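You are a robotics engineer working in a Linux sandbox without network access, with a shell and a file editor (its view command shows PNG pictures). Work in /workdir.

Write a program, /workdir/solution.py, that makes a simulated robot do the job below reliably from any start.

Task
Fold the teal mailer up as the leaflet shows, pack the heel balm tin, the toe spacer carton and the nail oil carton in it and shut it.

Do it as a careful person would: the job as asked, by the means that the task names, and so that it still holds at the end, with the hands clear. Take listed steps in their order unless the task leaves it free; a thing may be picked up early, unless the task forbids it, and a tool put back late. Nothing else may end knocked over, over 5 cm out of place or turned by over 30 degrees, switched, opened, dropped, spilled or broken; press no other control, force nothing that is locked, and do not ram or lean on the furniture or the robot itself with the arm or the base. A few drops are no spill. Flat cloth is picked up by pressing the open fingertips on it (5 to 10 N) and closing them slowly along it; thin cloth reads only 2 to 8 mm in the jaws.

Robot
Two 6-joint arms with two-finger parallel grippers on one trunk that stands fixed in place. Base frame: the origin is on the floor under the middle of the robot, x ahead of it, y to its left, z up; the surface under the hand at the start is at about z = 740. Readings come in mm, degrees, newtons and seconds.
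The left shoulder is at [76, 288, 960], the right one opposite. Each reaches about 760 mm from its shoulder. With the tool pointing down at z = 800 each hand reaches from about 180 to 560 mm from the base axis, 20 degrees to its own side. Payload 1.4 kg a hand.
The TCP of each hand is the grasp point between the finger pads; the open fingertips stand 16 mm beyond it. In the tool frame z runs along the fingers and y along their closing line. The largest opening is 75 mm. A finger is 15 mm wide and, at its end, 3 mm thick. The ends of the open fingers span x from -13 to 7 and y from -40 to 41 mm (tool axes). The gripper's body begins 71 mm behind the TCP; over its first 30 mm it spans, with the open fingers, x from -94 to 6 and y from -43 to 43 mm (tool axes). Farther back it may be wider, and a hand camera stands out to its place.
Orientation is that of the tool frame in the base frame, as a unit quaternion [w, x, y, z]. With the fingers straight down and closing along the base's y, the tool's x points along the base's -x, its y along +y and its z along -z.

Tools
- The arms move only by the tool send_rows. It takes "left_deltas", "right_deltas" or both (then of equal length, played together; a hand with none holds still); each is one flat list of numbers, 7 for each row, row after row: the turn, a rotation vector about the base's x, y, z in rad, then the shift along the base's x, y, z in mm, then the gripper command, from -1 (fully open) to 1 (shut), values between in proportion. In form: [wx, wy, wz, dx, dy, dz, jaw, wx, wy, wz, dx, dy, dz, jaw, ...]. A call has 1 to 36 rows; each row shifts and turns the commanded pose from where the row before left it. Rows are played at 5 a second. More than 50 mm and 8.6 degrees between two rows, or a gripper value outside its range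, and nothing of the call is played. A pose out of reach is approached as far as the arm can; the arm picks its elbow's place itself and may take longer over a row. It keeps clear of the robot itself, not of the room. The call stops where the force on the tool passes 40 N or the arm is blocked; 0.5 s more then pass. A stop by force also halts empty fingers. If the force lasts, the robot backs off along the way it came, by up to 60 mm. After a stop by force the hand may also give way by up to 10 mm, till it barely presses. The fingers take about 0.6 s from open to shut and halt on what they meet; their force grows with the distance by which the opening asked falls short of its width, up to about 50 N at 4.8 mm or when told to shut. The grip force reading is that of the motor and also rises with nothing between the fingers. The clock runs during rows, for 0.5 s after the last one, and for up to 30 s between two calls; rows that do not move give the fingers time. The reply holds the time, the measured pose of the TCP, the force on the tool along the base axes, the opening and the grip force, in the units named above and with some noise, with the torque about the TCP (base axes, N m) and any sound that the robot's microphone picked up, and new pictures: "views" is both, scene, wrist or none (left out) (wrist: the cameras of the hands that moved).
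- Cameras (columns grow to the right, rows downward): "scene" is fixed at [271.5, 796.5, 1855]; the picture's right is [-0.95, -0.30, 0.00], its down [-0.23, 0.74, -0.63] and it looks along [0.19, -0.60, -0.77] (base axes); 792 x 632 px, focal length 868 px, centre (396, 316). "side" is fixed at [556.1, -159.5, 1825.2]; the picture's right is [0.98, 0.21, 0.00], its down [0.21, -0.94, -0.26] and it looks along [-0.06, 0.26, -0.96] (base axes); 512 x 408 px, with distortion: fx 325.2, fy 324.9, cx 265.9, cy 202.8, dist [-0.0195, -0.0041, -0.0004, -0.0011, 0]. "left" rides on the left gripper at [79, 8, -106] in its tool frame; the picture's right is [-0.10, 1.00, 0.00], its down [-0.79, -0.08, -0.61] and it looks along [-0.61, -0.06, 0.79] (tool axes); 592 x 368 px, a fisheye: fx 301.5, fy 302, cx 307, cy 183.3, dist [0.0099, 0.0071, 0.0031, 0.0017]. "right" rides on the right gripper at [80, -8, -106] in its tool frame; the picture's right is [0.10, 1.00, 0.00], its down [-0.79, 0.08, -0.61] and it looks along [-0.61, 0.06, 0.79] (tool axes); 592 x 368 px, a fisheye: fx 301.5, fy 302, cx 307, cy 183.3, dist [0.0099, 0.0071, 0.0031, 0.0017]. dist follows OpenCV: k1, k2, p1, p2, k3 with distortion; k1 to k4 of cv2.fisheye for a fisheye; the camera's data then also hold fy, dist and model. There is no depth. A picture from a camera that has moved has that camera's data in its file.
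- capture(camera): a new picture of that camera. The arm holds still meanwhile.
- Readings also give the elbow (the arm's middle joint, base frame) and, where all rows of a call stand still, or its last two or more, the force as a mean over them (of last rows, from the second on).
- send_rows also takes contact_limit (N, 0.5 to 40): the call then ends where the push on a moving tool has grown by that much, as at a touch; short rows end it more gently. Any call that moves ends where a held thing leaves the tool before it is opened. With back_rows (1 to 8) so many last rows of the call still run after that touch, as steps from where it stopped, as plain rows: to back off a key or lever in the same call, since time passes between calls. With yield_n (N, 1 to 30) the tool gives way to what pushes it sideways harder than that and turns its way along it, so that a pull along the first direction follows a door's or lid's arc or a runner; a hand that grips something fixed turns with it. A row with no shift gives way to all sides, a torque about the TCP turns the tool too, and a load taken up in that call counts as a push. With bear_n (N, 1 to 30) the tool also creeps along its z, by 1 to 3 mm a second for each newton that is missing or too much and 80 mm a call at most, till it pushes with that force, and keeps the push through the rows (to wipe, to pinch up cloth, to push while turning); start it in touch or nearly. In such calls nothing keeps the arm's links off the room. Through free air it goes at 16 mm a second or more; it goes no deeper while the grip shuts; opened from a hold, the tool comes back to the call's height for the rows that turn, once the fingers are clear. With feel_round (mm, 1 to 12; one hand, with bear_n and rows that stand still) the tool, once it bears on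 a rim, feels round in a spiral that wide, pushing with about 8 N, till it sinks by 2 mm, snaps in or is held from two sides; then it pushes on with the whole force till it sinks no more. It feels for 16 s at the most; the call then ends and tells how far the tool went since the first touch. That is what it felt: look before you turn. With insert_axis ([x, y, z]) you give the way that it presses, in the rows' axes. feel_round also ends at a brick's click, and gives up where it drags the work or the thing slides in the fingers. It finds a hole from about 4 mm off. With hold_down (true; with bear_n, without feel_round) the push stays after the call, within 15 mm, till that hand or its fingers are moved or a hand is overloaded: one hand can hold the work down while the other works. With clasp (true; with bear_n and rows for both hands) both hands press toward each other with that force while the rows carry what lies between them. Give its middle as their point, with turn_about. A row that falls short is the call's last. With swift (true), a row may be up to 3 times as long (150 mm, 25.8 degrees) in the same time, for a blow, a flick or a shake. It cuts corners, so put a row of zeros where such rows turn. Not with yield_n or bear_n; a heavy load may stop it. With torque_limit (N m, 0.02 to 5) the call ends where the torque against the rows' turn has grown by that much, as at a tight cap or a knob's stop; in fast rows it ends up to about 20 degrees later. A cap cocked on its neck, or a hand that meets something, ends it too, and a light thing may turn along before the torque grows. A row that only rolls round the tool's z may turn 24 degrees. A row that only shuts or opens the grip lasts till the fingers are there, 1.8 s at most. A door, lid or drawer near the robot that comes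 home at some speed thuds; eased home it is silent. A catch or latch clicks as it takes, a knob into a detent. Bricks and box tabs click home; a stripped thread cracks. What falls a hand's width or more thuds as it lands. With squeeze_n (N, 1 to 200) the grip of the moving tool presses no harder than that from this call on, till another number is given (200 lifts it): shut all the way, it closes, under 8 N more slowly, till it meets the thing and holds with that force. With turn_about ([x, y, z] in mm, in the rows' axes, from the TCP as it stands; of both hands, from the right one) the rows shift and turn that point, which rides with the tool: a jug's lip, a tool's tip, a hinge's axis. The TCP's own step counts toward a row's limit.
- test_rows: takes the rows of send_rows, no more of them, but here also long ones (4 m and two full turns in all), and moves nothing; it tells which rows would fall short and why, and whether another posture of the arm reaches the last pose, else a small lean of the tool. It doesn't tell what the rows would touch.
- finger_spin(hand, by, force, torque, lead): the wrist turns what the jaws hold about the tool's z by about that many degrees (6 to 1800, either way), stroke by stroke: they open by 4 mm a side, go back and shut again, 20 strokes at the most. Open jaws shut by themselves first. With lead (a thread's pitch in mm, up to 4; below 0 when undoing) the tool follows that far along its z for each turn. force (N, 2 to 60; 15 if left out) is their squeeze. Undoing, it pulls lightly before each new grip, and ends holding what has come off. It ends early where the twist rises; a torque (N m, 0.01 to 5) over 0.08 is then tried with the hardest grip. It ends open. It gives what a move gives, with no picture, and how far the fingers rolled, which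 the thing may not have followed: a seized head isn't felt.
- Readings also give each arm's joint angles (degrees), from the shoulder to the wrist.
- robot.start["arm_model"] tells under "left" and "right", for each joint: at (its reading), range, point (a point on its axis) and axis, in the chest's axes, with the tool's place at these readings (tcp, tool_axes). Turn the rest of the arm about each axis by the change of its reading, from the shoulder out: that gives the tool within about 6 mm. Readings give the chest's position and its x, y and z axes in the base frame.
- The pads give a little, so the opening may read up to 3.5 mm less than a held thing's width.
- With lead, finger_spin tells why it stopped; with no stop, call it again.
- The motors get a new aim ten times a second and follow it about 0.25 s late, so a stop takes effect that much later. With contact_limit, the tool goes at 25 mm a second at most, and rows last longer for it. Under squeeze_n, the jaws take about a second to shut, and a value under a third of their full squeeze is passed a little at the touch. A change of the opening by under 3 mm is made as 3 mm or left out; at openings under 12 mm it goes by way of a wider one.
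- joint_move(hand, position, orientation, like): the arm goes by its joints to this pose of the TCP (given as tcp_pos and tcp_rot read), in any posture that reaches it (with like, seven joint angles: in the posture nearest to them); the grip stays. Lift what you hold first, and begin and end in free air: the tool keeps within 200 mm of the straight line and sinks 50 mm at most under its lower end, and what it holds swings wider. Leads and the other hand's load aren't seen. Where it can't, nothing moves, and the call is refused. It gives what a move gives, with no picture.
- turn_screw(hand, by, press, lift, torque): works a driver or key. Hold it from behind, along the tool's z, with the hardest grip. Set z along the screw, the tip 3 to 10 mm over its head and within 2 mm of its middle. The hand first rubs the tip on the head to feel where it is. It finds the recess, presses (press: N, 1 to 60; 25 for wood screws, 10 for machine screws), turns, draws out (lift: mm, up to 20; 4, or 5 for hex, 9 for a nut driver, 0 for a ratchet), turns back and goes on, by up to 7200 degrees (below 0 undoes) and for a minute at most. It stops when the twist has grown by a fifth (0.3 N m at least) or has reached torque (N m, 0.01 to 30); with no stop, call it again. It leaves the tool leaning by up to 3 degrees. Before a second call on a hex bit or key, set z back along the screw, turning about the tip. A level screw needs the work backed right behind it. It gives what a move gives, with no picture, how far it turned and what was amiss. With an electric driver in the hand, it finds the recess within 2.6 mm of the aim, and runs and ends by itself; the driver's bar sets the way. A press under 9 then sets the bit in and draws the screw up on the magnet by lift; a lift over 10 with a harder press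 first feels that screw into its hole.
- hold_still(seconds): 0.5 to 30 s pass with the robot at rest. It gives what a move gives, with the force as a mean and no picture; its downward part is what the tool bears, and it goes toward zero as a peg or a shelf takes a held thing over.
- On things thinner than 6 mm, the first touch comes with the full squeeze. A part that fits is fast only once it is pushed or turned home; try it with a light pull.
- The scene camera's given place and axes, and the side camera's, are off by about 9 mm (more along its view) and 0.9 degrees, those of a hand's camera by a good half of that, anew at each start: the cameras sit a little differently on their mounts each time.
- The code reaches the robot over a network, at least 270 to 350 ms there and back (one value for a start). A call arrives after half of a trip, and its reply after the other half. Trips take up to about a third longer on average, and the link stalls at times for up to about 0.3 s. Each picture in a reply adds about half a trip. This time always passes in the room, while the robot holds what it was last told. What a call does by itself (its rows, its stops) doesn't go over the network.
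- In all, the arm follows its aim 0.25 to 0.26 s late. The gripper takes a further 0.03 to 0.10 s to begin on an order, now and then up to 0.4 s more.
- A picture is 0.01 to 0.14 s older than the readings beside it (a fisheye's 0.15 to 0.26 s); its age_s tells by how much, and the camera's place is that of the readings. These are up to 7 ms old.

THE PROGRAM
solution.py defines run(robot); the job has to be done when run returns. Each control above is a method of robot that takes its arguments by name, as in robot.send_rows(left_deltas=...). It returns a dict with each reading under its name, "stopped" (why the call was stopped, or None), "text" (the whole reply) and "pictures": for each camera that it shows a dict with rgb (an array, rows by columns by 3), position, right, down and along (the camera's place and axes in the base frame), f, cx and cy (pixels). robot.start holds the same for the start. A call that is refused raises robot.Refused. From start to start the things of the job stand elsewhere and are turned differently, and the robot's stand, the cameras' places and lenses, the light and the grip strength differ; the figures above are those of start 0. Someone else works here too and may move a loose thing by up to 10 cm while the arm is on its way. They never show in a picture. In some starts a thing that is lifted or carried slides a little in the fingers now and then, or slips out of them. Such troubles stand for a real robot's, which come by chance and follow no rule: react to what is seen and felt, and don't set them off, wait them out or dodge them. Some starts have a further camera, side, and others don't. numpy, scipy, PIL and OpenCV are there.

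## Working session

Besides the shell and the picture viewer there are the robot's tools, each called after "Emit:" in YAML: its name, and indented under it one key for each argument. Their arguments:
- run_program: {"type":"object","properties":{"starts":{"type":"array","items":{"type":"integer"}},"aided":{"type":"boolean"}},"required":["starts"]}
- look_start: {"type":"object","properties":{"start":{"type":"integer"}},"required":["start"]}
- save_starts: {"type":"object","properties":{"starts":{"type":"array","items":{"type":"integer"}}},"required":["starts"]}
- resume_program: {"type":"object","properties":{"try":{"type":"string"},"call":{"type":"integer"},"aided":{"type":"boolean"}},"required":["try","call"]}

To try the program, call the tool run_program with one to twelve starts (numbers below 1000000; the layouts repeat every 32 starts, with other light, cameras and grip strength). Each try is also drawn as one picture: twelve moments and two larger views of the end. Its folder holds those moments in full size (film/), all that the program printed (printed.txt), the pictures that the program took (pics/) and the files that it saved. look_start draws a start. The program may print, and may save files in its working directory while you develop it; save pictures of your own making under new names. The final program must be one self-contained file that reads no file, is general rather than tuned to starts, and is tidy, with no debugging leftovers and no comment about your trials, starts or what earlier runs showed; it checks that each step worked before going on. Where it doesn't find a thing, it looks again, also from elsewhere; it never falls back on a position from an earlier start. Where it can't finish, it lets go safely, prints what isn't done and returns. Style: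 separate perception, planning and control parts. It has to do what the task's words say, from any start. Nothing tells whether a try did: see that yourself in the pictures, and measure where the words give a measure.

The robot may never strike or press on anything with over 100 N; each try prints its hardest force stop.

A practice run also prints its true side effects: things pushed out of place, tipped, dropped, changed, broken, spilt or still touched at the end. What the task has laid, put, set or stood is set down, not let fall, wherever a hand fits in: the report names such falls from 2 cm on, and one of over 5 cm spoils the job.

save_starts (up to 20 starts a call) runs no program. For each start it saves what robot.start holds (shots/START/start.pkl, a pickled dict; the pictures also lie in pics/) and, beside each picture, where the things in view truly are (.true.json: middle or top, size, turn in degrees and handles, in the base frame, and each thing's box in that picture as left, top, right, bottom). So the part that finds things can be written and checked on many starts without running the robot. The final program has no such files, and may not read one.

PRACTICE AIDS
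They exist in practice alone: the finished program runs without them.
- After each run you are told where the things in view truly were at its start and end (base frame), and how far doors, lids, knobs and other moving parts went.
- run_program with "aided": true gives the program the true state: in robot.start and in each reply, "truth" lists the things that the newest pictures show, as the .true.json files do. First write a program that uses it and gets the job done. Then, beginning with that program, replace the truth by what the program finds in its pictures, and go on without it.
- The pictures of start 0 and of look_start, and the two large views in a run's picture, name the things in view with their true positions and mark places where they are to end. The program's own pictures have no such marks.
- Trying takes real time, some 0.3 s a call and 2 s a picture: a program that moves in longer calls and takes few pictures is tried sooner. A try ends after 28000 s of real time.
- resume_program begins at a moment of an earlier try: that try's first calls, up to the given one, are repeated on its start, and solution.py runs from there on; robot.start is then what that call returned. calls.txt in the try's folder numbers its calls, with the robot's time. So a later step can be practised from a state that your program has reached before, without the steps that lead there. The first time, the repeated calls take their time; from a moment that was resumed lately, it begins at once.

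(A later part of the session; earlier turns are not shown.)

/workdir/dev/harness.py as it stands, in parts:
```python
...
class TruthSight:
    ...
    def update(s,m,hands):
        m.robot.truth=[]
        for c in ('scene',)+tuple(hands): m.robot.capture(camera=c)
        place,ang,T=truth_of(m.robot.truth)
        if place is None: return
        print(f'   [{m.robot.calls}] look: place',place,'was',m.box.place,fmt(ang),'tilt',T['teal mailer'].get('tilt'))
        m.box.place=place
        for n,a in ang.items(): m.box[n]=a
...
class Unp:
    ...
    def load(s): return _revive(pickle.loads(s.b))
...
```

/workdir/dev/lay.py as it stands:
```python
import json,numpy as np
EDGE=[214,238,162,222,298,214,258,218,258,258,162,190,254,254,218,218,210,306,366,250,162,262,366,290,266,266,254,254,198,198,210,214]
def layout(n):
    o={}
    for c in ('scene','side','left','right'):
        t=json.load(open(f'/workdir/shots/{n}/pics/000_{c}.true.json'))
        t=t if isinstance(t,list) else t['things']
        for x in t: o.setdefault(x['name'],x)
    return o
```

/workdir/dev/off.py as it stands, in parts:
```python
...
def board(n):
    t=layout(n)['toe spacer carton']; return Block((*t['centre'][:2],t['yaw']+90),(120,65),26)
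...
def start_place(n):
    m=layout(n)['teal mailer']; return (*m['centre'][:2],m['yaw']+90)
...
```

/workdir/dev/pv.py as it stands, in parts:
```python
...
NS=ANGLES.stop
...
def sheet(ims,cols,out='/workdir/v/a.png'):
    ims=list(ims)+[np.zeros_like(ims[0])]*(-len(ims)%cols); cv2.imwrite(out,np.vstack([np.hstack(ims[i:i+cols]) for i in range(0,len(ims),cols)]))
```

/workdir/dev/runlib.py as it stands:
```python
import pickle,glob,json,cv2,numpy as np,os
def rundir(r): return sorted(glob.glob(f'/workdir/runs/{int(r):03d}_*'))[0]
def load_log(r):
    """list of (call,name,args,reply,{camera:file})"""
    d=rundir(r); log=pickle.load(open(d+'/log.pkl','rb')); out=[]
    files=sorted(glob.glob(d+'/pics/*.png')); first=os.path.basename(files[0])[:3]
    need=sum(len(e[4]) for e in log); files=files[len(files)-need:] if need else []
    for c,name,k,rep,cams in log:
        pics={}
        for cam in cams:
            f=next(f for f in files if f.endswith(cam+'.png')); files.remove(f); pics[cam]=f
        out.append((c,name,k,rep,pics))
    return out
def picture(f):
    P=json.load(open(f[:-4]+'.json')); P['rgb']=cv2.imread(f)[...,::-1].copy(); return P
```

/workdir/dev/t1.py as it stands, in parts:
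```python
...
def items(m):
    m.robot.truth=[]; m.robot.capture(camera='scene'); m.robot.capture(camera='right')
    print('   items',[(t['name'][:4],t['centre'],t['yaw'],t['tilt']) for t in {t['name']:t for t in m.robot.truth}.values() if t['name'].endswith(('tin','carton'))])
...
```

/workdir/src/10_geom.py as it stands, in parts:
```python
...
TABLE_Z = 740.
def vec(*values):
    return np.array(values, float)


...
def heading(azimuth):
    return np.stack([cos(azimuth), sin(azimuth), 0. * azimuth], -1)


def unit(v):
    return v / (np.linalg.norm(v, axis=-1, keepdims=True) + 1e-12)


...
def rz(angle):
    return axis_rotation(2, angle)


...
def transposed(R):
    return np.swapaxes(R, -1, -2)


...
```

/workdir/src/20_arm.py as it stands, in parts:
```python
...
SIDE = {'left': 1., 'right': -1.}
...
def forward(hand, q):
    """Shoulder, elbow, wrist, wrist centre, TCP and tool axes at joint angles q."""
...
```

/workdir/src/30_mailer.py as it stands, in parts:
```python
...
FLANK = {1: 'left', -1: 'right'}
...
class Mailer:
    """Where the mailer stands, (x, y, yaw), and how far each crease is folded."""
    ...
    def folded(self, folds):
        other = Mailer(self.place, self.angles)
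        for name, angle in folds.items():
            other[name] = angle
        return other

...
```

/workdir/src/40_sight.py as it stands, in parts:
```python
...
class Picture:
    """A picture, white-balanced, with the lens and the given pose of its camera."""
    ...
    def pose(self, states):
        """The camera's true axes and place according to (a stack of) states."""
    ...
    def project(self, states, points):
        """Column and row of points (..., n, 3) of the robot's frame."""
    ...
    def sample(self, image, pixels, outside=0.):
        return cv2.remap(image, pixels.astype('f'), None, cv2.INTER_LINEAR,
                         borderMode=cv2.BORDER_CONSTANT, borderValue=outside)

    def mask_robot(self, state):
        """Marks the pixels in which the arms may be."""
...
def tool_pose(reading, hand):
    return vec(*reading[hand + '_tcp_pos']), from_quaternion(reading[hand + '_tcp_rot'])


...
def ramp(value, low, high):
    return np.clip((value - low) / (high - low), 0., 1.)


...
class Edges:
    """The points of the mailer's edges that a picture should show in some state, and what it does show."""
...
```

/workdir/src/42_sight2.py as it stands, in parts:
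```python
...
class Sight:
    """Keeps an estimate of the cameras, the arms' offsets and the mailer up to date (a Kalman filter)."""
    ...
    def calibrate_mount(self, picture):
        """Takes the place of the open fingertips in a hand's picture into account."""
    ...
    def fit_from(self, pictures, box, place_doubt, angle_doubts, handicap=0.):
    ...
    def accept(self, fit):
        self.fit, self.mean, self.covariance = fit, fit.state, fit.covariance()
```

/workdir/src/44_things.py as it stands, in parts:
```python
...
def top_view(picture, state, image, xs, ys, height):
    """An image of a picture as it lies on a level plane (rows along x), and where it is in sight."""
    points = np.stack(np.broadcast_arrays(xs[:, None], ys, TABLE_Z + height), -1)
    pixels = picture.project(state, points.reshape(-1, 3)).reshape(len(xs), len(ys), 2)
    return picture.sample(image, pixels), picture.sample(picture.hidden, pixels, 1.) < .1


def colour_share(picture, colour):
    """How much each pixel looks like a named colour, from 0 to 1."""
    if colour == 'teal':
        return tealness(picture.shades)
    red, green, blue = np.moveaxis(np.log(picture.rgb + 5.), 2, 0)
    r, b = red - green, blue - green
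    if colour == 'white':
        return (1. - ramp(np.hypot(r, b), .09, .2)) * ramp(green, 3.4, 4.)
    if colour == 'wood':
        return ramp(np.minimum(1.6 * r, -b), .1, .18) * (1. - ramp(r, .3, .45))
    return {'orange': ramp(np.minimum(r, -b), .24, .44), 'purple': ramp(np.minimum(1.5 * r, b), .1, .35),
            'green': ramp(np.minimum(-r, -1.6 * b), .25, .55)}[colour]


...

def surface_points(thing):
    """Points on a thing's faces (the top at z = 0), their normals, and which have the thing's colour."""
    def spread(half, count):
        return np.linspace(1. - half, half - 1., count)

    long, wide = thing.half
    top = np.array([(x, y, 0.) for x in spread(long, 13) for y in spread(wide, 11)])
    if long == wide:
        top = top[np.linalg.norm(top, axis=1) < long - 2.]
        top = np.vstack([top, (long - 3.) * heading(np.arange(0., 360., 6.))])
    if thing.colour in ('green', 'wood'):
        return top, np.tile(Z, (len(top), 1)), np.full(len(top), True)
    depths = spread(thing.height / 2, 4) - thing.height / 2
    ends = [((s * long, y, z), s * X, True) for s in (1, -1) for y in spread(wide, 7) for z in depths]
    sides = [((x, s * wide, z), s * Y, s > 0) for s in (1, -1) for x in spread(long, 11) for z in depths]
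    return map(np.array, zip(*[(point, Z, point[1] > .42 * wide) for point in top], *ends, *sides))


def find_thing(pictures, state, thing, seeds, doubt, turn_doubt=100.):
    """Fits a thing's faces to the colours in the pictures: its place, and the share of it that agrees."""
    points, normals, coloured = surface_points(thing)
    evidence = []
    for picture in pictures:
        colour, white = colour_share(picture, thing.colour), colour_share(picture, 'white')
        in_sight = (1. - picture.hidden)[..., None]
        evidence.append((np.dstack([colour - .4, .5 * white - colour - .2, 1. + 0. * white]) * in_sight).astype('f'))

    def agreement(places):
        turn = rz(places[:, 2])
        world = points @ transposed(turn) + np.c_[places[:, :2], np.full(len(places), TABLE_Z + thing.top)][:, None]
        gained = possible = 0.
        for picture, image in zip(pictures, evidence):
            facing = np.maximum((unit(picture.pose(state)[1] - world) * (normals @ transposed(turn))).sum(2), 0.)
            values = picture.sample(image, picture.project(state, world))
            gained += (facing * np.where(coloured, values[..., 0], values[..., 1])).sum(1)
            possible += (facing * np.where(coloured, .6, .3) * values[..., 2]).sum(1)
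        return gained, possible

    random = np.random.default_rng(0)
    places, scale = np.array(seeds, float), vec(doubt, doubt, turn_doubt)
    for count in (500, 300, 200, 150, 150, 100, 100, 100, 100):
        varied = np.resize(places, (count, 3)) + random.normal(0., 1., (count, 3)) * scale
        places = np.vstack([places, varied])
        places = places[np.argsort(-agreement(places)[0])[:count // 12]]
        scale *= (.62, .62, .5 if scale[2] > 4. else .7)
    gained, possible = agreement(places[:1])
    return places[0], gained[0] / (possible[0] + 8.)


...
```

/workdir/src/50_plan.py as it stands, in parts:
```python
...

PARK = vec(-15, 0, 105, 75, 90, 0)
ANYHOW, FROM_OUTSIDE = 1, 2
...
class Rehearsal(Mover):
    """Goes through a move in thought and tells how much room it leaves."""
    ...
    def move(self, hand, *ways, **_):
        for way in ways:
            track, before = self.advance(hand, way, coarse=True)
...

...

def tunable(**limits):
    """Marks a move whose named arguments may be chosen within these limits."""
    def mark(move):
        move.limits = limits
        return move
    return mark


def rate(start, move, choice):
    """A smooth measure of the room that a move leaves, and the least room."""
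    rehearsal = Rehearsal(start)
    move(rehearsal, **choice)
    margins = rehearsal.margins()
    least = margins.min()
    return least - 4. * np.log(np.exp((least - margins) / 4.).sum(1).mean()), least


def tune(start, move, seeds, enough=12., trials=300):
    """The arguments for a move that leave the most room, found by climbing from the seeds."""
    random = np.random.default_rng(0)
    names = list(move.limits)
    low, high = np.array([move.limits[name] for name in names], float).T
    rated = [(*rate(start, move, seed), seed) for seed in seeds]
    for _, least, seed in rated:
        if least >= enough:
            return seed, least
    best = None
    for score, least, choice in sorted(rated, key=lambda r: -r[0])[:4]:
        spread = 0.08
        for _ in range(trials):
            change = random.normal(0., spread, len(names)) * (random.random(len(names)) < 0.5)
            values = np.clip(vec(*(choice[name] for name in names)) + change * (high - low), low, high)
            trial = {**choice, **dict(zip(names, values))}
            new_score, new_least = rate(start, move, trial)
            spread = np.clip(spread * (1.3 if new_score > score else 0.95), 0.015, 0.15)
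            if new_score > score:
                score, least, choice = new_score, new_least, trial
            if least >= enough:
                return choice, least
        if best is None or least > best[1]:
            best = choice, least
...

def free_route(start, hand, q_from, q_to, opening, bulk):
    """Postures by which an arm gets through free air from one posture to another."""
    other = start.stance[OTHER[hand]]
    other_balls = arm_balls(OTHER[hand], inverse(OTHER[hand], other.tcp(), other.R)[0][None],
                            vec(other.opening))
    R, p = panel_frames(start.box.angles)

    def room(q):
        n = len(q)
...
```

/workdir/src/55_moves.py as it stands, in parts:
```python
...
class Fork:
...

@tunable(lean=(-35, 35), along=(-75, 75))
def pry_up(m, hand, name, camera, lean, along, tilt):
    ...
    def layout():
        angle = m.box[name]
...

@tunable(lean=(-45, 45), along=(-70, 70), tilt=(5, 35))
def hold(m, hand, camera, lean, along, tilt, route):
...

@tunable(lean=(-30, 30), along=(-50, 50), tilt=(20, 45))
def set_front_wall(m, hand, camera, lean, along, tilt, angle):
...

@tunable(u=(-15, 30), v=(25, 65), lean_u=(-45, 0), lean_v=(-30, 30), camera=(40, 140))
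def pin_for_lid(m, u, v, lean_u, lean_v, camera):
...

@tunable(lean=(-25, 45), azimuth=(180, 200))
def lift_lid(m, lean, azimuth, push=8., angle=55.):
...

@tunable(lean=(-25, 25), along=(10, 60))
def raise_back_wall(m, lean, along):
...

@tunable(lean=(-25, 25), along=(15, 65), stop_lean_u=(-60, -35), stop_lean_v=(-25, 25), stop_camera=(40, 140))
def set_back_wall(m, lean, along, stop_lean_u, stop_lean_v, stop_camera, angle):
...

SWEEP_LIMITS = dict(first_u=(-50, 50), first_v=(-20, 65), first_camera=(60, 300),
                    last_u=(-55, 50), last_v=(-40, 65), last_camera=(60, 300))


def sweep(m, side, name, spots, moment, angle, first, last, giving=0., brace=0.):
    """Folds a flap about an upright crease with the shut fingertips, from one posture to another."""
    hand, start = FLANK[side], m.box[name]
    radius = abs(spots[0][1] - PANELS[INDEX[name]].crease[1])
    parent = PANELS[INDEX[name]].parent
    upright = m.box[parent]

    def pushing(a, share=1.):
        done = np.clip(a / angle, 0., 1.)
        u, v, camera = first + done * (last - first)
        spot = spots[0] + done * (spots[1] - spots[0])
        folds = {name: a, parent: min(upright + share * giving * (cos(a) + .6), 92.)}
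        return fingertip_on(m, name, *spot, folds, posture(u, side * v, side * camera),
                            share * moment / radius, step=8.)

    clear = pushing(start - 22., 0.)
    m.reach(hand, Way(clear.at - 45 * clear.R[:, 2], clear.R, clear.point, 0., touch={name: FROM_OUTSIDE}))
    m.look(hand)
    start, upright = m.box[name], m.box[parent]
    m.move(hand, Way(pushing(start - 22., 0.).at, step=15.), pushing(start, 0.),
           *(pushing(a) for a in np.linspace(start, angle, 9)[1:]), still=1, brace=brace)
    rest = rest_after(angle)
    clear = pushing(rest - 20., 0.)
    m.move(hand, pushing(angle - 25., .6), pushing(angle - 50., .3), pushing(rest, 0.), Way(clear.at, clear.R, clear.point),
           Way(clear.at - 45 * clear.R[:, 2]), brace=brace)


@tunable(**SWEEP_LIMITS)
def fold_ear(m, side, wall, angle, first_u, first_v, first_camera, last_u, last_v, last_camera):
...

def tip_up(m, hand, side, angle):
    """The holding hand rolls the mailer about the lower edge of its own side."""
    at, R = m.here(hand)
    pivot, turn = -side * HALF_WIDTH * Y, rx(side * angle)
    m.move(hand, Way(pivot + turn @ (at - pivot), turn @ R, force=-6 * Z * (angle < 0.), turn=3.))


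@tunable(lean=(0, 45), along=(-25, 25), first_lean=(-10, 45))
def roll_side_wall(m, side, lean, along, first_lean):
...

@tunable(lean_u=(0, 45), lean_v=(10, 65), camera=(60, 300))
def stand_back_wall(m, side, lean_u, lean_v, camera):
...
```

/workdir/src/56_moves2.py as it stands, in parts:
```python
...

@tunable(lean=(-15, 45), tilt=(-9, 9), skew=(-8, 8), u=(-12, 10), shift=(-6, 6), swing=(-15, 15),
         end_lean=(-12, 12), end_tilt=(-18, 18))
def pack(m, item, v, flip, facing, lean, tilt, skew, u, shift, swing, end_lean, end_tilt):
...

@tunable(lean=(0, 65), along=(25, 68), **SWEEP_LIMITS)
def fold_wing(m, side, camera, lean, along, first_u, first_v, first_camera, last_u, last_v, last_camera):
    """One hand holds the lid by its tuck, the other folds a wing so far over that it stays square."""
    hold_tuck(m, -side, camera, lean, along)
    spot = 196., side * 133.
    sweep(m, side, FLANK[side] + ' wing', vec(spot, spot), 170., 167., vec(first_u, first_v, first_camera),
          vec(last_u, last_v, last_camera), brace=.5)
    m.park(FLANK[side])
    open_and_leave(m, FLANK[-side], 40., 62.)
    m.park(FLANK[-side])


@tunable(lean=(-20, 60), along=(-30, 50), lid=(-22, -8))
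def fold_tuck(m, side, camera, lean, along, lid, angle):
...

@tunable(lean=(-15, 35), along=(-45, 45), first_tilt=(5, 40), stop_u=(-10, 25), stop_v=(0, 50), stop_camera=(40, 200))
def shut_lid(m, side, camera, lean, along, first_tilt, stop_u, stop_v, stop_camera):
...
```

```bash
cd /workdir; cat > dev/e17.py <<'E'
exec(open('/workdir/dev/pv.py').read())
rows=[]
for n in (15,26,1,29):
    s=pickle.load(open(f'/workdir/shots/{n}/start.pkl','rb')); S=Sight()
    pics=[Picture(c,s['pictures'][c],s) for c in('scene','left','right')]
    for p in pics[1:]: S.calibrate_mount(p)
    for p in pics: p.mask_robot(S.mean)
    S.accept(S.fit_from(pics,Mailer(start_place(n)),25,np.zeros(17))); ims=[]
    for p in pics:
        im,ok=top_view(p,S.mean,p.rgb,np.arange(500,60,-2.),np.arange(520,-520,-2.),0); im=np.clip(im[...,::-1],0,255).astype(np.uint8); im[~ok]//=3; im[(500-EDGE[n])//2,::8]=(0,0,255); ims.append(im)
        T=layout(n)['heel balm tin']['centre']; g,ok=top_view(p,S.mean,p.rgb,T[0]+np.arange(-12.,12),T[1]+np.arange(-12.,12),25)
        if ok.all(): l=np.log(g+5); print(n,p.camera,np.percentile(l[...,0]-l[...,1],[10,50,80]).round(2).tolist(),np.percentile(l[...,2]-l[...,1],[10,50,80]).round(2).tolist())
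    rows.append(np.hstack(ims))
cv2.imwrite('v/a.png',np.vstack(rows))
E
python3 dev/e17.py
```

```text
15 scene [-0.65, -0.49, -0.28] [-0.42, -0.32, -0.19]
26 scene [-0.67, -0.47, -0.37] [-0.42, -0.3, -0.25]
26 left [-0.66, -0.47, -0.34] [-0.42, -0.3, -0.22]
1 left [-0.49, -0.4, -0.36] [-0.32, -0.27, -0.25]
29 scene [-0.47, -0.37, -0.33] [-0.31, -0.25, -0.23]
29 left [-0.56, -0.45, -0.37] [-0.37, -0.3, -0.25]
29 right [-0.5, -0.38, -0.26] [-0.33, -0.26, -0.18]
```

View /workdir/v/a.png

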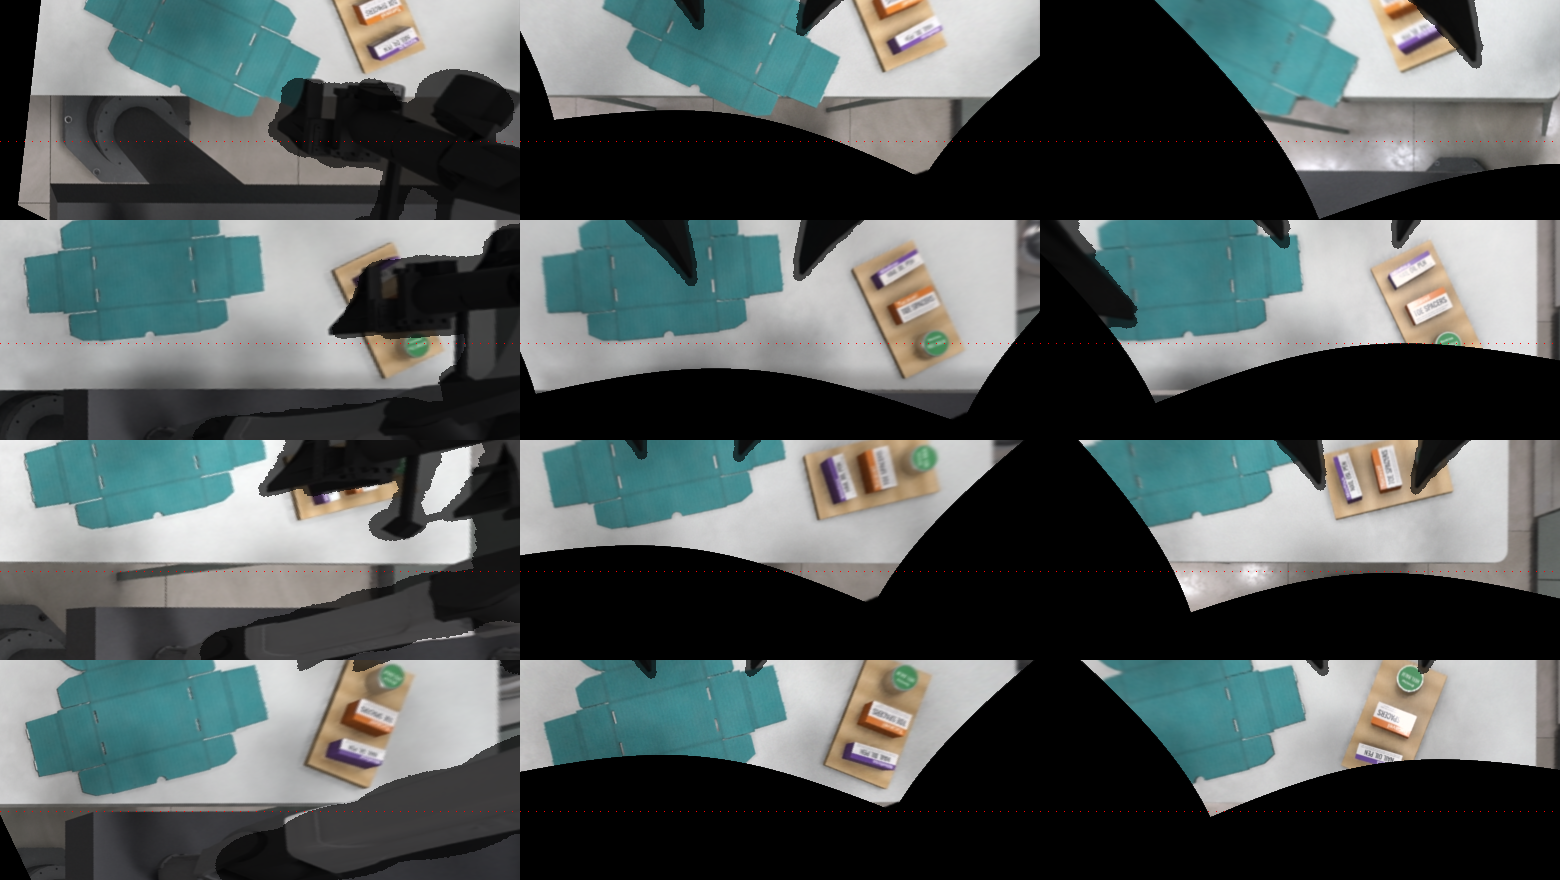

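```bash
cd /workdir; python3 - <<'E'
s=open('/workdir/src/44_things.py').read()
s=s.replace("ramp(np.minimum(-r, -1.6 * b), .25, .55)","ramp(np.minimum(-r, -1.6 * b), .17, .35)")
s=s.replace(".5 * white - colour - .2,",".5 * white - colour - .42,").replace("np.where(coloured, .6, .3)","np.where(coloured, .6, .08)")
s=s.replace("""    if thing.colour in ('green', 'wood'):
""","""    if thing.colour == 'wood':
        top = np.array([(x, y, 0.) for x in spread(long, 31) for y in spread(wide, 17)])
        top = top[(np.abs(top[:, :2]) > thing.half - 14.).any(1)]
    if thing.colour in ('green', 'wood'):
""")
open('/workdir/src/44_things.py','w').write(s)
s=open('/workdir/dev/lay.py').read()
s=s.replace("EDGE=[214,238,162,222,298,214,258,218,258,258,162,190,254,254,218,218,210,306,366,250,162,262,366,290,266,266,254,254,198,198,210,214]","EDGE=[212,259,160,211,311,212,258,211,259,259,160,211,259,260,211,309,209,310,359,260,160,261,361,310,261,260,162,260,211,212,208,214]")
open('/workdir/dev/lay.py','w').write(s)
E
python3 dev/e16.py | cut -d'|' -f2- | paste - - | cut -c1-200
```

```text
 0.32 2 -10 | 0.24 0 -9 -3 | 0.10 4 -8 -0 | 0.59 -1 -6 1 2s	 0.38 -2 -5 | 0.31 -6 -1 -1 | 0.31 -5 -1 -1 | 0.65 -5 -5 -0 2s
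 0.43 1 3 | 0.40 0 1 -2 | 0.21 1 2 -1 | 0.65 2 4 -1 2s	 0.58 -5 -1 | 0.01 -2 -0 1 | 0.04 51 -85 -65 | 0.62 -6 5 -0 3s
 0.48 -0 6 | 0.15 -1 5 -0 | 0.09 -1 5 -1 | 0.52 -6 9 1 3s	 0.46 7 -2 | 0.41 6 -1 -1 | 0.30 6 -1 -1 | 0.61 8 -2 0 3s
 0.43 2 1 | -0.02 1 2 -1 | -0.08 57 61 13 | 0.64 -3 -1 -0 2s	 0.46 2 -3 | -0.31 82 59 72 | -0.18 -54 -97 -14 | 0.25 42 29 45 2s
 0.46 6 2 | 0.16 6 1 -1 | -0.11 9 -6 -1 | 0.65 3 -1 -1 2s	 0.38 2 4 | 0.34 1 4 -2 | 0.28 1 2 -2 | 0.61 4 4 0 2s
 0.47 1 -7 | 0.23 -1 -6 -2 | -0.12 -44 -59 83 | 0.70 -1 -2 -0 2s	 0.48 -6 2 | 0.02 -7 2 0 | -0.18 87 -7 104 | 0.69 -7 2 0 2s
 0.40 9 -1 | -0.04 11 1 -1 | -0.11 -12 -65 10 | 0.52 8 7 0 2s	 0.49 -2 4 | -0.12 -116 32 16 | -0.15 95 27 58 | 0.45 -3 65 -1 2s
 0.45 -6 1 | 0.36 -3 0 0 | 0.15 8 -1 -1 | 0.67 -5 -3 -1 2s	 0.42 -2 -2 | 0.30 -1 -4 -0 | 0.24 -0 -6 -1 | 0.68 0 1 -0 2s
 0.41 -4 -7 | 0.29 -5 -5 -1 | 0.37 -4 -3 -0 | 0.72 -2 -7 -1 2s	 0.38 0 5 | 0.21 -2 13 -3 | 0.23 0 9 -2 | 0.60 2 12 -0 2s
 0.34 6 -5 | 0.11 4 -6 -1 | -0.10 0 -87 32 | 0.64 3 -1 1 2s	 0.44 -3 1 | -0.33 71 69 -16 | -0.13 -1 1 -0 | 0.58 -0 0 0 2s
 0.41 2 -12 | 0.44 2 -9 -1 | 0.36 2 -12 -1 | 0.64 4 -5 -1 2s	 0.37 -10 -11 | 0.24 -11 -12 -1 | -0.04 -8 -9 2 | 0.58 -10 -8 -1 2s
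 0.35 -7 -5 | 0.33 -8 -1 -1 | 0.18 -8 -3 -2 | 0.55 -6 -1 -0 2s	 0.41 -1 4 | -0.03 1 5 1 | 0.14 1 2 -1 | 0.25 -7 6 0 2s
 0.28 -2 -0 | 0.43 -3 -1 -0 | 0.33 -4 -2 -1 | 0.64 -3 -4 1 2s	 0.43 5 -3 | 0.40 4 -2 0 | 0.13 17 -0 -0 | 0.63 4 -1 0 2s
 0.50 -1 -3 | 0.10 1 -3 -1 | 0.07 2 -5 0 | 0.65 -5 -3 -1 2s	 0.54 -4 1 | 0.31 -2 3 0 | 0.21 -2 3 -0 | 0.62 -1 2 0 2s
 0.45 -11 -2 | 0.12 -10 -5 -0 | 0.18 -10 -6 -0 | 0.61 -11 -1 -1 2s	 0.41 9 -4 | 0.41 6 -4 -0 | 0.46 5 -8 0 | 0.57 8 -1 0 2s
 0.42 -9 -9 | 0.18 -11 -7 -1 | 0.37 -11 -4 -2 | 0.52 -9 -2 -1 2s	 0.55 -4 -6 | 0.38 -5 -7 -1 | 0.23 -4 -6 -2 | 0.60 -5 -9 -1 2s
```

```bash
cd /workdir; cat > dev/e18.py <<'E'
exec(open('/workdir/dev/pv.py').read())
ims=[]
for n in (7,13,11,19,8,12):
    s=pickle.load(open(f'/workdir/shots/{n}/start.pkl','rb')); S=Sight()
    pics=[Picture(c,s['pictures'][c],s) for c in('scene','left','right')]
    for p in pics[1:]: S.calibrate_mount(p)
    for p in pics: p.mask_robot(S.mean)
    S.accept(S.fit_from(pics,Mailer(start_place(n)),25,np.zeros(17))); b=board(n)
    for p in (pics[0],pics[2]):
        cl=np.dstack([colour_share(p,'white'),colour_share(p,'green'),colour_share(p,'orange')+colour_share(p,'purple')])*255
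        ims.append(np.vstack([np.clip(top_view(p,S.mean,x.astype('f'),b.place[0]+np.arange(-130,130.),b.place[1]+np.arange(-130,130.),25)[0],0,255).astype(np.uint8) for x in (p.rgb[...,::-1].copy(),cl)]))
sheet(ims,6)
E
python3 dev/e18.py
```

```text
(no output)
```

View /workdir/v/a.png

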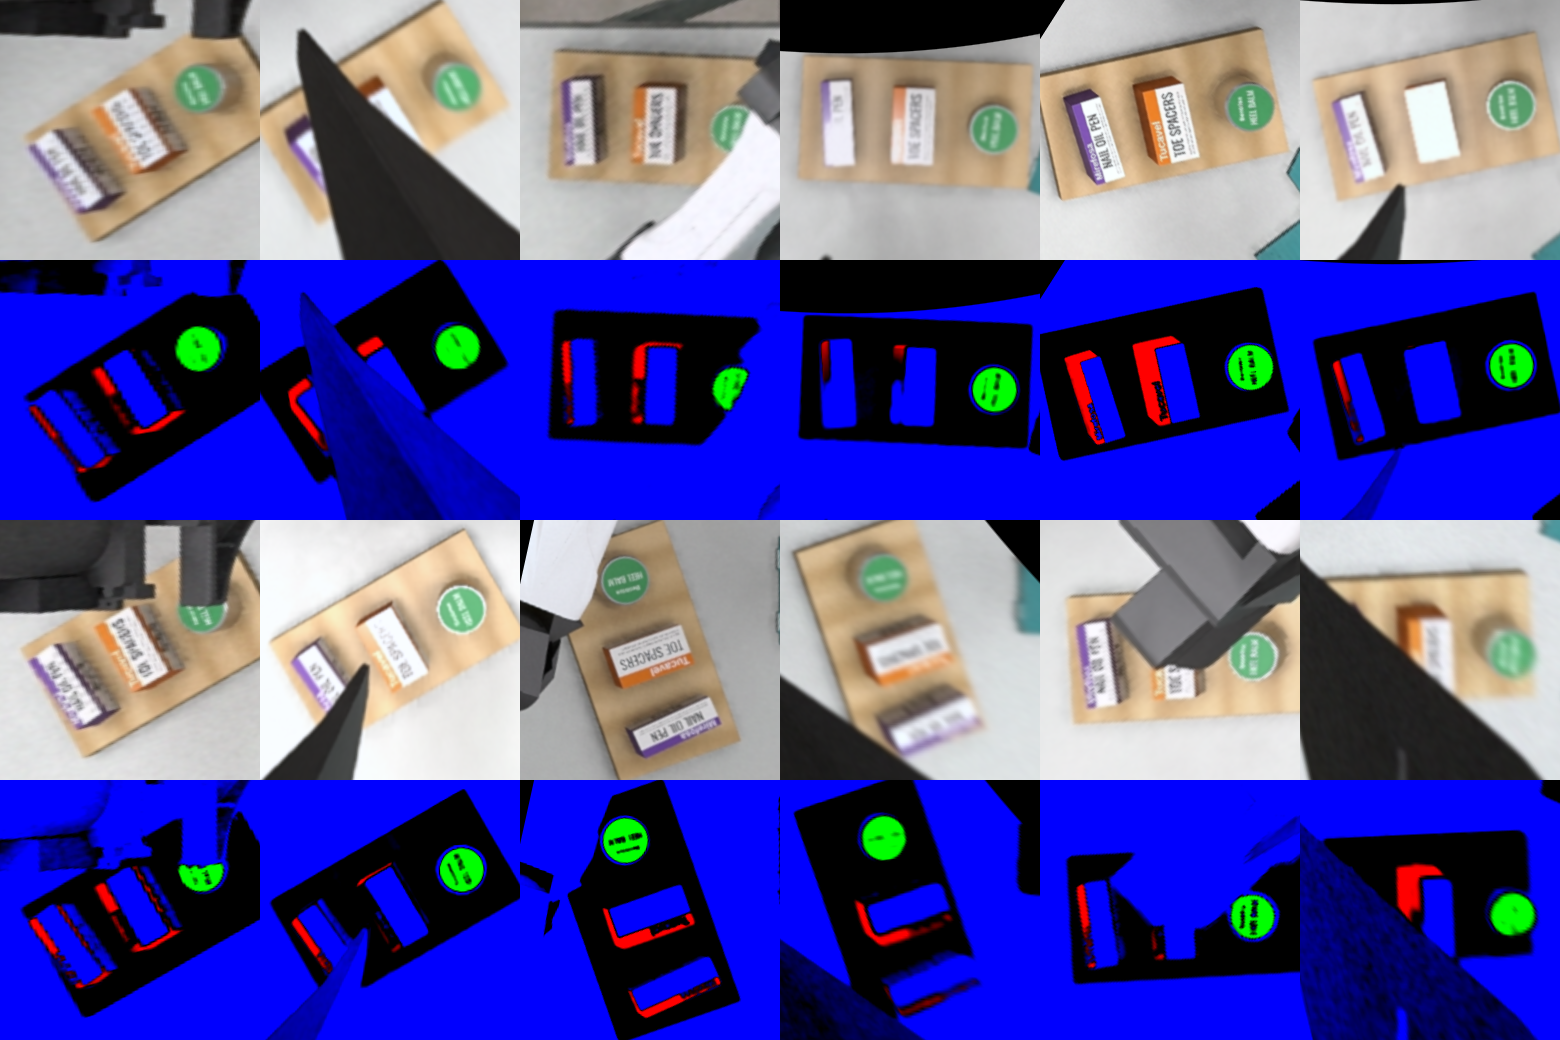

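```bash
cd /workdir; python3 - <<'E'
s=open('/workdir/src/44_things.py').read()
i=s.index('def surface_points'); j=s.index('    random = np.random.default_rng(0)')
s=s[:i]+'''def surface_points(thing):
    """Points on and around a thing (its top at z = 0): place, the way it faces, and the weights
    with which the thing's own colour there, and anything but wood or teal, speak for it."""
    def spread(half, count):
        return np.linspace(1. - half, half - 1., count)

    long, wide = thing.half
    if long == wide:
        rings = [(r * heading(a), r) for r in (8., 15., 19., 22., 26., 28.) for a in np.arange(0., 360., 300. / r)]
        return map(np.array, zip(*((point, Z, (1., .4) if r < long else (-1., -.47)) for point, r in rings)))
    rim = [(vec(x, s * wide, 0.), s * Y) for s in (1, -1) for x in spread(long, 15)]
    rim += [(vec(s * long, y, 0.), s * X) for s in (1, -1) for y in spread(wide, 8)]
    if thing.colour == 'wood':
        points = [(point + step * out, Z, (-np.sign(step), 0.)) for point, out in rim for step in (-9., -3., 3., 9.)]
        return map(np.array, zip(*points))
    points = [(vec(x, y, 0.), Z, (1. if y > .42 * wide else -1., .4)) for x in spread(long, 13) for y in spread(wide, 10)]
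    for point, out in rim:
        for step in (1.5, 4.):
            points += [(point + step * out, -out, (-.5, -.6)), (point + step * out - thing.height * Z, out, (-.5, -.6))]
        if out[1] >= 0.:
            points += [(point - share * thing.height * Z, out, (.7, 0.)) for share in (.1, .5, .9)]
    return map(np.array, zip(*points))


def find_thing(pictures, state, thing, seeds, doubt, turn_doubt=100.):
    """Fits a thing's faces to the colours in the pictures: its place, and the share of it that agrees."""
    points, normals, weights = surface_points(thing)
    evidence = []
    for picture in pictures:
        ground = np.maximum(colour_share(picture, 'wood'), colour_share(picture, 'teal'))
        layers = np.dstack([colour_share(picture, thing.colour), .5 - ground, np.ones_like(ground)])
        evidence.append(layers * (1. - picture.hidden)[..., None])

    def agreement(places):
        turn = rz(places[:, 2])
        world = points @ transposed(turn) + np.c_[places[:, :2], np.full(len(places), TABLE_Z + thing.top)][:, None]
        gained = possible = 0.
        for picture, image in zip(pictures, evidence):
            facing = ramp((unit(picture.pose(state)[1] - world) * (normals @ transposed(turn))).sum(2), 0., .2)
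            values = picture.sample(image, picture.project(state, world)) * facing[..., None]
            gained += (values[..., :2] * weights).sum((1, 2))
            possible += values[..., 2] @ (np.maximum(weights[:, 0], 0.) + .5 * np.abs(weights[:, 1]))
        return gained, possible

'''+s[j:]
s=s.replace("(possible[0] + 8.)","(possible[0] + 30.)")
open('/workdir/src/44_things.py','w').write(s)
E
python3 dev/e16.py | cut -d'|' -f2- | paste - - | cut -c1-200
```

```text
 0.58 2 -9 | 0.56 2 -7 3 | 0.44 -2 -6 -2 | 0.66 0 -3 -0 3s	 0.51 -5 -1 | 0.57 -5 -1 0 | 0.60 -5 -1 -1 | 0.75 -6 -2 -1 3s
 0.63 -2 0 | 0.65 -0 2 -1 | 0.54 0 4 -0 | 0.74 2 4 -1 3s	 0.68 -2 1 | 0.51 -2 1 2 | 0.55 -1 2 0 | 0.65 -5 4 -1 3s
 0.62 -1 6 | 0.53 -4 8 2 | 0.44 -4 9 -1 | 0.57 -7 8 1 3s	 0.65 5 -0 | 0.65 6 -1 -0 | 0.56 6 -0 -2 | 0.73 7 -0 0 3s
 0.63 1 4 | 0.53 1 2 -0 | 0.48 1 3 -1 | 0.67 -4 0 -1 3s	 0.67 2 -2 | 0.47 2 -1 -1 | 0.35 1 -3 -1 | 0.65 -2 6 0 3s
 0.69 6 2 | 0.58 6 2 -1 | 0.47 7 1 -2 | 0.64 2 -1 -1 3s	 0.53 2 1 | 0.56 -0 2 -2 | 0.56 1 2 -2 | 0.67 2 3 -0 4s
 0.61 -2 -6 | 0.64 -2 -7 -1 | 0.53 -3 -7 -2 | 0.71 -2 -2 -0 4s	 0.71 -6 1 | 0.55 -6 1 0 | 0.55 -6 1 0 | 0.79 -8 4 0 4s
 0.57 11 1 | 0.48 9 3 -0 | 0.37 10 1 -1 | 0.57 8 7 1 3s	 0.68 -5 3 | 0.50 -4 4 0 | 0.37 -2 3 -1 | 0.74 -5 7 -0 3s
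 0.65 -2 2 | 0.59 -3 1 -0 | 0.62 -3 1 -1 | 0.72 -5 0 -1 3s	 0.60 -3 -3 | 0.59 -3 -1 -1 | 0.57 -4 -1 -3 | 0.67 0 1 -1 3s
 0.63 -6 -4 | 0.57 -5 -4 -0 | 0.63 -4 -3 -0 | 0.79 -4 -6 -1 2s	 0.61 -2 9 | 0.55 0 8 -2 | 0.53 -2 8 -1 | 0.65 1 10 0 3s
 0.57 2 -6 | 0.53 3 -4 3 | 0.28 -3 -6 -9 | 0.60 1 -1 0 3s	 0.67 -1 1 | 0.45 -0 1 -1 | 0.44 -0 0 -1 | 0.70 -3 6 0 3s
 0.66 2 -10 | 0.70 2 -7 -1 | 0.59 2 -6 -2 | 0.70 4 -6 -1 3s	 0.58 -11 -11 | 0.51 -12 -11 0 | 0.43 -9 -8 -5 | 0.58 -9 -9 -1 3s
 0.52 -9 0 | 0.55 -8 -3 -0 | 0.48 -8 -2 0 | 0.60 -7 -0 -0 3s	 0.57 -0 5 | 0.43 -3 7 -0 | 0.45 -3 8 -0 | 0.38 -10 7 -0 3s
 0.50 -3 -1 | 0.61 -3 -1 2 | 0.58 -4 0 -0 | 0.63 -3 -2 -0 3s	 0.64 6 -1 | 0.61 5 -1 1 | 0.60 4 -1 0 | 0.75 3 -2 0 3s
 0.67 0 -2 | 0.43 -0 -3 4 | 0.41 1 -0 -2 | 0.70 -3 -1 -1 3s	 0.57 -5 5 | 0.60 -2 4 1 | 0.53 -2 5 -0 | 0.75 -2 3 0 2s
 0.69 -11 -2 | 0.48 -11 -1 0 | 0.54 -11 -1 0 | 0.67 -14 -0 -1 3s	 0.62 5 -1 | 0.66 7 -3 0 | 0.64 6 -3 1 | 0.67 7 -2 0 3s
 0.65 -12 -7 | 0.54 -11 -6 -1 | 0.61 -11 -4 -2 | 0.66 -9 -4 -2 3s	 0.63 -7 -6 | 0.62 -5 -6 -1 | 0.53 -4 -6 -4 | 0.74 -5 -7 -0 3s
```

```bash
cd /workdir; python3 - <<'E'
import re
s=open('/workdir/src/50_plan.py').read()
i=s.index('def tunable('); j=s.index('def free_route')
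s=s[:i]+'''def tunable(**limits):
    """Marks a move whose named arguments may be chosen: (least, usual, most) for each."""
    def mark(move):
        move.limits = limits
        return move
    return mark


def rate(start, move, choice):
    """A smooth measure of the room that a move leaves, and the least room."""
    rehearsal = Rehearsal(start)
    move(rehearsal, **choice)
    margins = rehearsal.margins()
    least = margins.min()
    return least - 4. * np.log(np.exp((least - margins) / 4.).sum(1).mean()), least


def tune(start, move, options, enough=10., trials=160):
    """The arguments for a move, near to those of one of the options, that leave room; and that room."""
    random = np.random.default_rng(0)
    names = list(move.limits)
    low, usual, high = np.array([move.limits[name] for name in names], float).T
    rated = []
    for option in options:
        choice = {**dict(zip(names, usual)), **option}
        rated.append((*rate(start, move, choice), choice))
        if rated[-1][1] >= enough:
            return choice, rated[-1][1]
    best = None
    for score, least, choice in sorted(rated, key=lambda r: -r[0])[:3]:
        values = first = vec(*(choice[name] for name in names))
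        spread = 0.08
        for _ in range(trials):
            change = random.normal(0., spread, len(names)) * (high - low)
            if random.random() < .2:
                change = (first - values) * random.random()
            varied = np.clip(values + change * (random.random(len(names)) < 0.4), low, high)
            trial = {**choice, **dict(zip(names, varied))}
            new_score, new_least = rate(start, move, trial)
            new_score -= 8. * (((varied - first) / (high - low)) ** 2).sum()
            spread = np.clip(spread * (1.3 if new_score > score else 0.96), 0.02, 0.2)
            if new_score > score:
                score, least, choice, values = new_score, new_least, trial, varied
            if least >= enough:
                return choice, least
        if best is None or least > best[1]:
            best = choice, least
    return best


'''+s[j:]
s=s.replace("PARK = vec(-15, 0, 105, 75, 90, 0)","PARK = vec(-25, 5, 87, 78, 110, -22)")
open('/workdir/src/50_plan.py','w').write(s)
s=open('/workdir/src/55_moves.py').read()
R={"@tunable(lean=(-35, 35), along=(-75, 75))":"@tunable(lean=(-35, 3, 35), along=(-75, -50, 75))",
"@tunable(lean=(-45, 45), along=(-70, 70), tilt=(5, 35))":"@tunable(lean=(-45, 10, 45), along=(-70, 0, 70), tilt=(5, 13, 35))",
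"@tunable(lean=(-30, 30), along=(-50, 50), tilt=(20, 45))":"@tunable(lean=(-30, 4, 30), along=(-50, 45, 50), tilt=(20, 20, 45))",
"@tunable(u=(-15, 30), v=(25, 65), lean_u=(-45, 0), lean_v=(-30, 30), camera=(40, 140))":"@tunable(u=(-15, -15, 30), v=(25, 35, 65), lean_u=(-45, -14, 0), lean_v=(-30, 12, 30), camera=(40, 94, 140))",
"@tunable(lean=(-25, 45), azimuth=(180, 200))":"@tunable(lean=(-25, 0, 45), azimuth=(180, 185, 200))",
"@tunable(lean=(-25, 25), along=(10, 60))":"@tunable(lean=(-25, 16, 25), along=(10, 50, 60))",
"@tunable(lean=(-25, 25), along=(15, 65), stop_lean_u=(-60, -35), stop_lean_v=(-25, 25), stop_camera=(40, 140))":"@tunable(lean=(-25, 10, 25), along=(15, 51, 65), stop_lean_u=(-60, -48, -35), stop_lean_v=(-25, 12, 25),\n         stop_camera=(40, 76, 140))",
"""SWEEP_LIMITS = dict(first_u=(-50, 50), first_v=(-20, 65), first_camera=(60, 300),
                    last_u=(-55, 50), last_v=(-40, 65), last_camera=(60, 300))
""":'''def sweep_limits(first, last):
    """Limits for the first and the last posture of a sweep (two leans and the camera's azimuth)."""
    ranges = {'u': (-55, 50), 'v': (-40, 65), 'camera': (60, 300)}
    return {f'{end}_{name}': (low, usual, high) for end, posture in (('first', first), ('last', last))
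            for (name, (low, high)), usual in zip(ranges.items(), posture)}
''',
"@tunable(lean=(0, 45), along=(-25, 25), first_lean=(-10, 45))":"@tunable(lean=(0, 34, 45), along=(-25, -8, 25), first_lean=(-10, 29, 45))",
"@tunable(lean_u=(0, 45), lean_v=(10, 65), camera=(60, 300))":"@tunable(lean_u=(0, 12, 45), lean_v=(10, 62, 65), camera=(60, 179, 300))"}
for a,b in R.items():
    assert a in s,a
    s=s.replace(a,b)
i=s.index('@tunable(**SWEEP_LIMITS)'); j=s.index('def tip_up')
s=s[:i]+'''@tunable(**sweep_limits((-9, 50, 95), (-1, 44, 128)))
def fold_front_ear(m, side, angle, **postures):
    spot = vec(-98., side * 145.)
    sweep(m, side, FLANK[side] + ' front ear', (spot, spot), 90., angle, postures)


@tunable(**sweep_limits((7, 56, 181), (-25, 26, 266)))
def fold_back_ear(m, side, angle, **postures):
    spots = vec(86., side * 147.), vec(98., side * 145.)
    sweep(m, side, FLANK[side] + ' back ear', spots, 90., angle, postures, giving=7.)


'''+s[j:]
s=s.replace("moment, angle, first, last, giving=0.","moment, angle, postures, giving=0.").replace("""    hand, start = FLANK[side], m.box[name]
""","""    hand, start = FLANK[side], m.box[name]
    first, last = (vec(*(postures[f'{end}_{part}'] for part in ('u', 'v', 'camera'))) for end in ('first', 'last'))
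""")
open('/workdir/src/55_moves.py','w').write(s)
s=open('/workdir/src/56_moves2.py').read()
R={"""@tunable(lean=(-15, 45), tilt=(-9, 9), skew=(-8, 8), u=(-12, 10), shift=(-6, 6), swing=(-15, 15),
         end_lean=(-12, 12), end_tilt=(-18, 18))""":"""@tunable(lean=(-15, 38, 45), tilt=(-9, 0, 9), skew=(-8, 0, 8), u=(-12, -4, 10), shift=(-3, 0, 3),
         swing=(-12, 0, 12), end_lean=(-12, -4, 12), end_tilt=(-15, 0, 15))""",
"""@tunable(lean=(0, 65), along=(25, 68), **SWEEP_LIMITS)
def fold_wing(m, side, camera, lean, along, first_u, first_v, first_camera, last_u, last_v, last_camera):""":"""@tunable(lean=(0, 50, 65), along=(25, 52, 68), **sweep_limits((1, 40, 200), (-53, 0, 252)))
def fold_wing(m, side, camera, lean, along, **postures):""",
"""    spot = 196., side * 133.
    sweep(m, side, FLANK[side] + ' wing', vec(spot, spot), 170., 167., vec(first_u, first_v, first_camera),
          vec(last_u, last_v, last_camera), brace=.5)""":"""    spot = vec(196., side * 133.)
    sweep(m, side, FLANK[side] + ' wing', (spot, spot), 170., 169., postures, brace=.5)""",
"@tunable(lean=(-20, 60), along=(-30, 50), lid=(-22, -8))":"@tunable(lean=(-20, 50, 60), along=(-30, -17, 50), lid=(-22, -22, -8))",
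"@tunable(lean=(-15, 35), along=(-45, 45), first_tilt=(5, 40), stop_u=(-10, 25), stop_v=(0, 50), stop_camera=(40, 200))":"@tunable(lean=(-15, 22, 35), along=(-45, 22, 45), first_tilt=(5, 40, 40), stop_u=(-10, 13, 25), stop_v=(0, 48, 50),\n         stop_camera=(40, 159, 200))"}
for a,b in R.items():
    assert a in s,a
    s=s.replace(a,b)
open('/workdir/src/56_moves2.py','w').write(s)
E
cat > dev/e19.py <<'E'
exec(open('/workdir/dev/pv.py').read())
s=pickle.load(open('/workdir/shots/0/start.pkl','rb'))
F={'front':90,'back':90}
def view(q,box):
    out=[]
    for h in SIDE:
        p0,R0=tool_pose(s,h); *_,p,R=forward(h,q); pic=Picture(h,s['pictures'][h],s); pic.joints={k:q for k in SIDE}; pic.R,pic.p=R@R0.T@pic.R,p+R@R0.T@(pic.p-p0)
        x=np.zeros(NS); x[PLACE]=box.place; x[ANGLES]=box.angles; pic.mask_robot(x); e=Edges(pic,x); out.append(int((e.kind==0).sum()))
    return out
G=dict(F); G.update({f+k:90 for f in('left','right') for k in(' front ear',' back ear',' outer',' top',' inner')})
for q in ((-15,0,105,75,90,0),(-25,5,87,78,110,-22),(-25,5,87,78,70,22),(-25,5,87,78,110,22),(-25,5,87,78,70,-22),(-25,5,87,85,115,30),(-25,5,87,85,65,30),(-25,5,87,85,65,-30),(-25,5,87,85,115,-30)):
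    q=vec(*q); *_,p,R=forward('left',q); print(q,p,R[:,2].round(2).tolist(),R[:,0].round(2).tolist(),[view(q,b) for b in (Mailer((390,120,90)).folded(F),Mailer((370,70,0)).folded(F),Mailer((400,85,0)).folded(G))])
E
python3 dev/e19.py
```

```text
[-15.   0. 105.  75.  90.   0.] [280.5 359.1 978.3] [0.0, 0.0, -1.0] [-0.97, -0.26, -0.0] [[167, 93], [223, 125], [157, 80]]
[-25.   5.  87.  78. 110. -22.] [ 291.2  487.6 1046.2] [0.0, 0.38, -0.93] [-1.0, -0.08, -0.03] [[124, 0], [117, 18], [88, 0]]
[-25.   5.  87.  78.  70.  22.] [ 352.3  356.5 1046.2] [0.29, -0.24, -0.93] [-0.7, -0.71, -0.03] [[82, 0], [82, 0], [69, 0]]
[-25.   5.  87.  78. 110.  22.] [ 306.   460.4 1035.1] [0.0, 0.38, -0.93] [-0.66, -0.7, -0.29] [[0, 0], [12, 0], [0, 0]]
[-25.   5.  87.  78.  70. -22.] [ 341.   385.4 1035.1] [0.29, -0.24, -0.93] [-0.96, -0.06, -0.29] [[141, 148], [210, 216], [186, 223]]
[-25.   5.  87.  85. 115.  30.] [ 278.2  457.3 1038.8] [-0.14, 0.4, -0.91] [-0.58, -0.77, -0.26] [[0, 0], [21, 0], [0, 0]]
[-25.   5.  87.  85.  65.  30.] [ 336.7  329.5 1057.4] [0.22, -0.36, -0.91] [-0.6, -0.78, 0.17] [[106, 11], [114, 20], [91, 0]]
[-25.   5.  87.  85.  65. -30.] [ 320.7  366.  1038.8] [0.22, -0.36, -0.91] [-0.97, 0.05, -0.26] [[134, 248], [247, 277], [204, 224]]
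[-25.   5.  87.  85. 115. -30.] [ 260.4  493.  1057.4] [-0.14, 0.4, -0.91] [-0.99, 0.04, 0.17] [[133, 42], [139, 69], [111, 38]]
```

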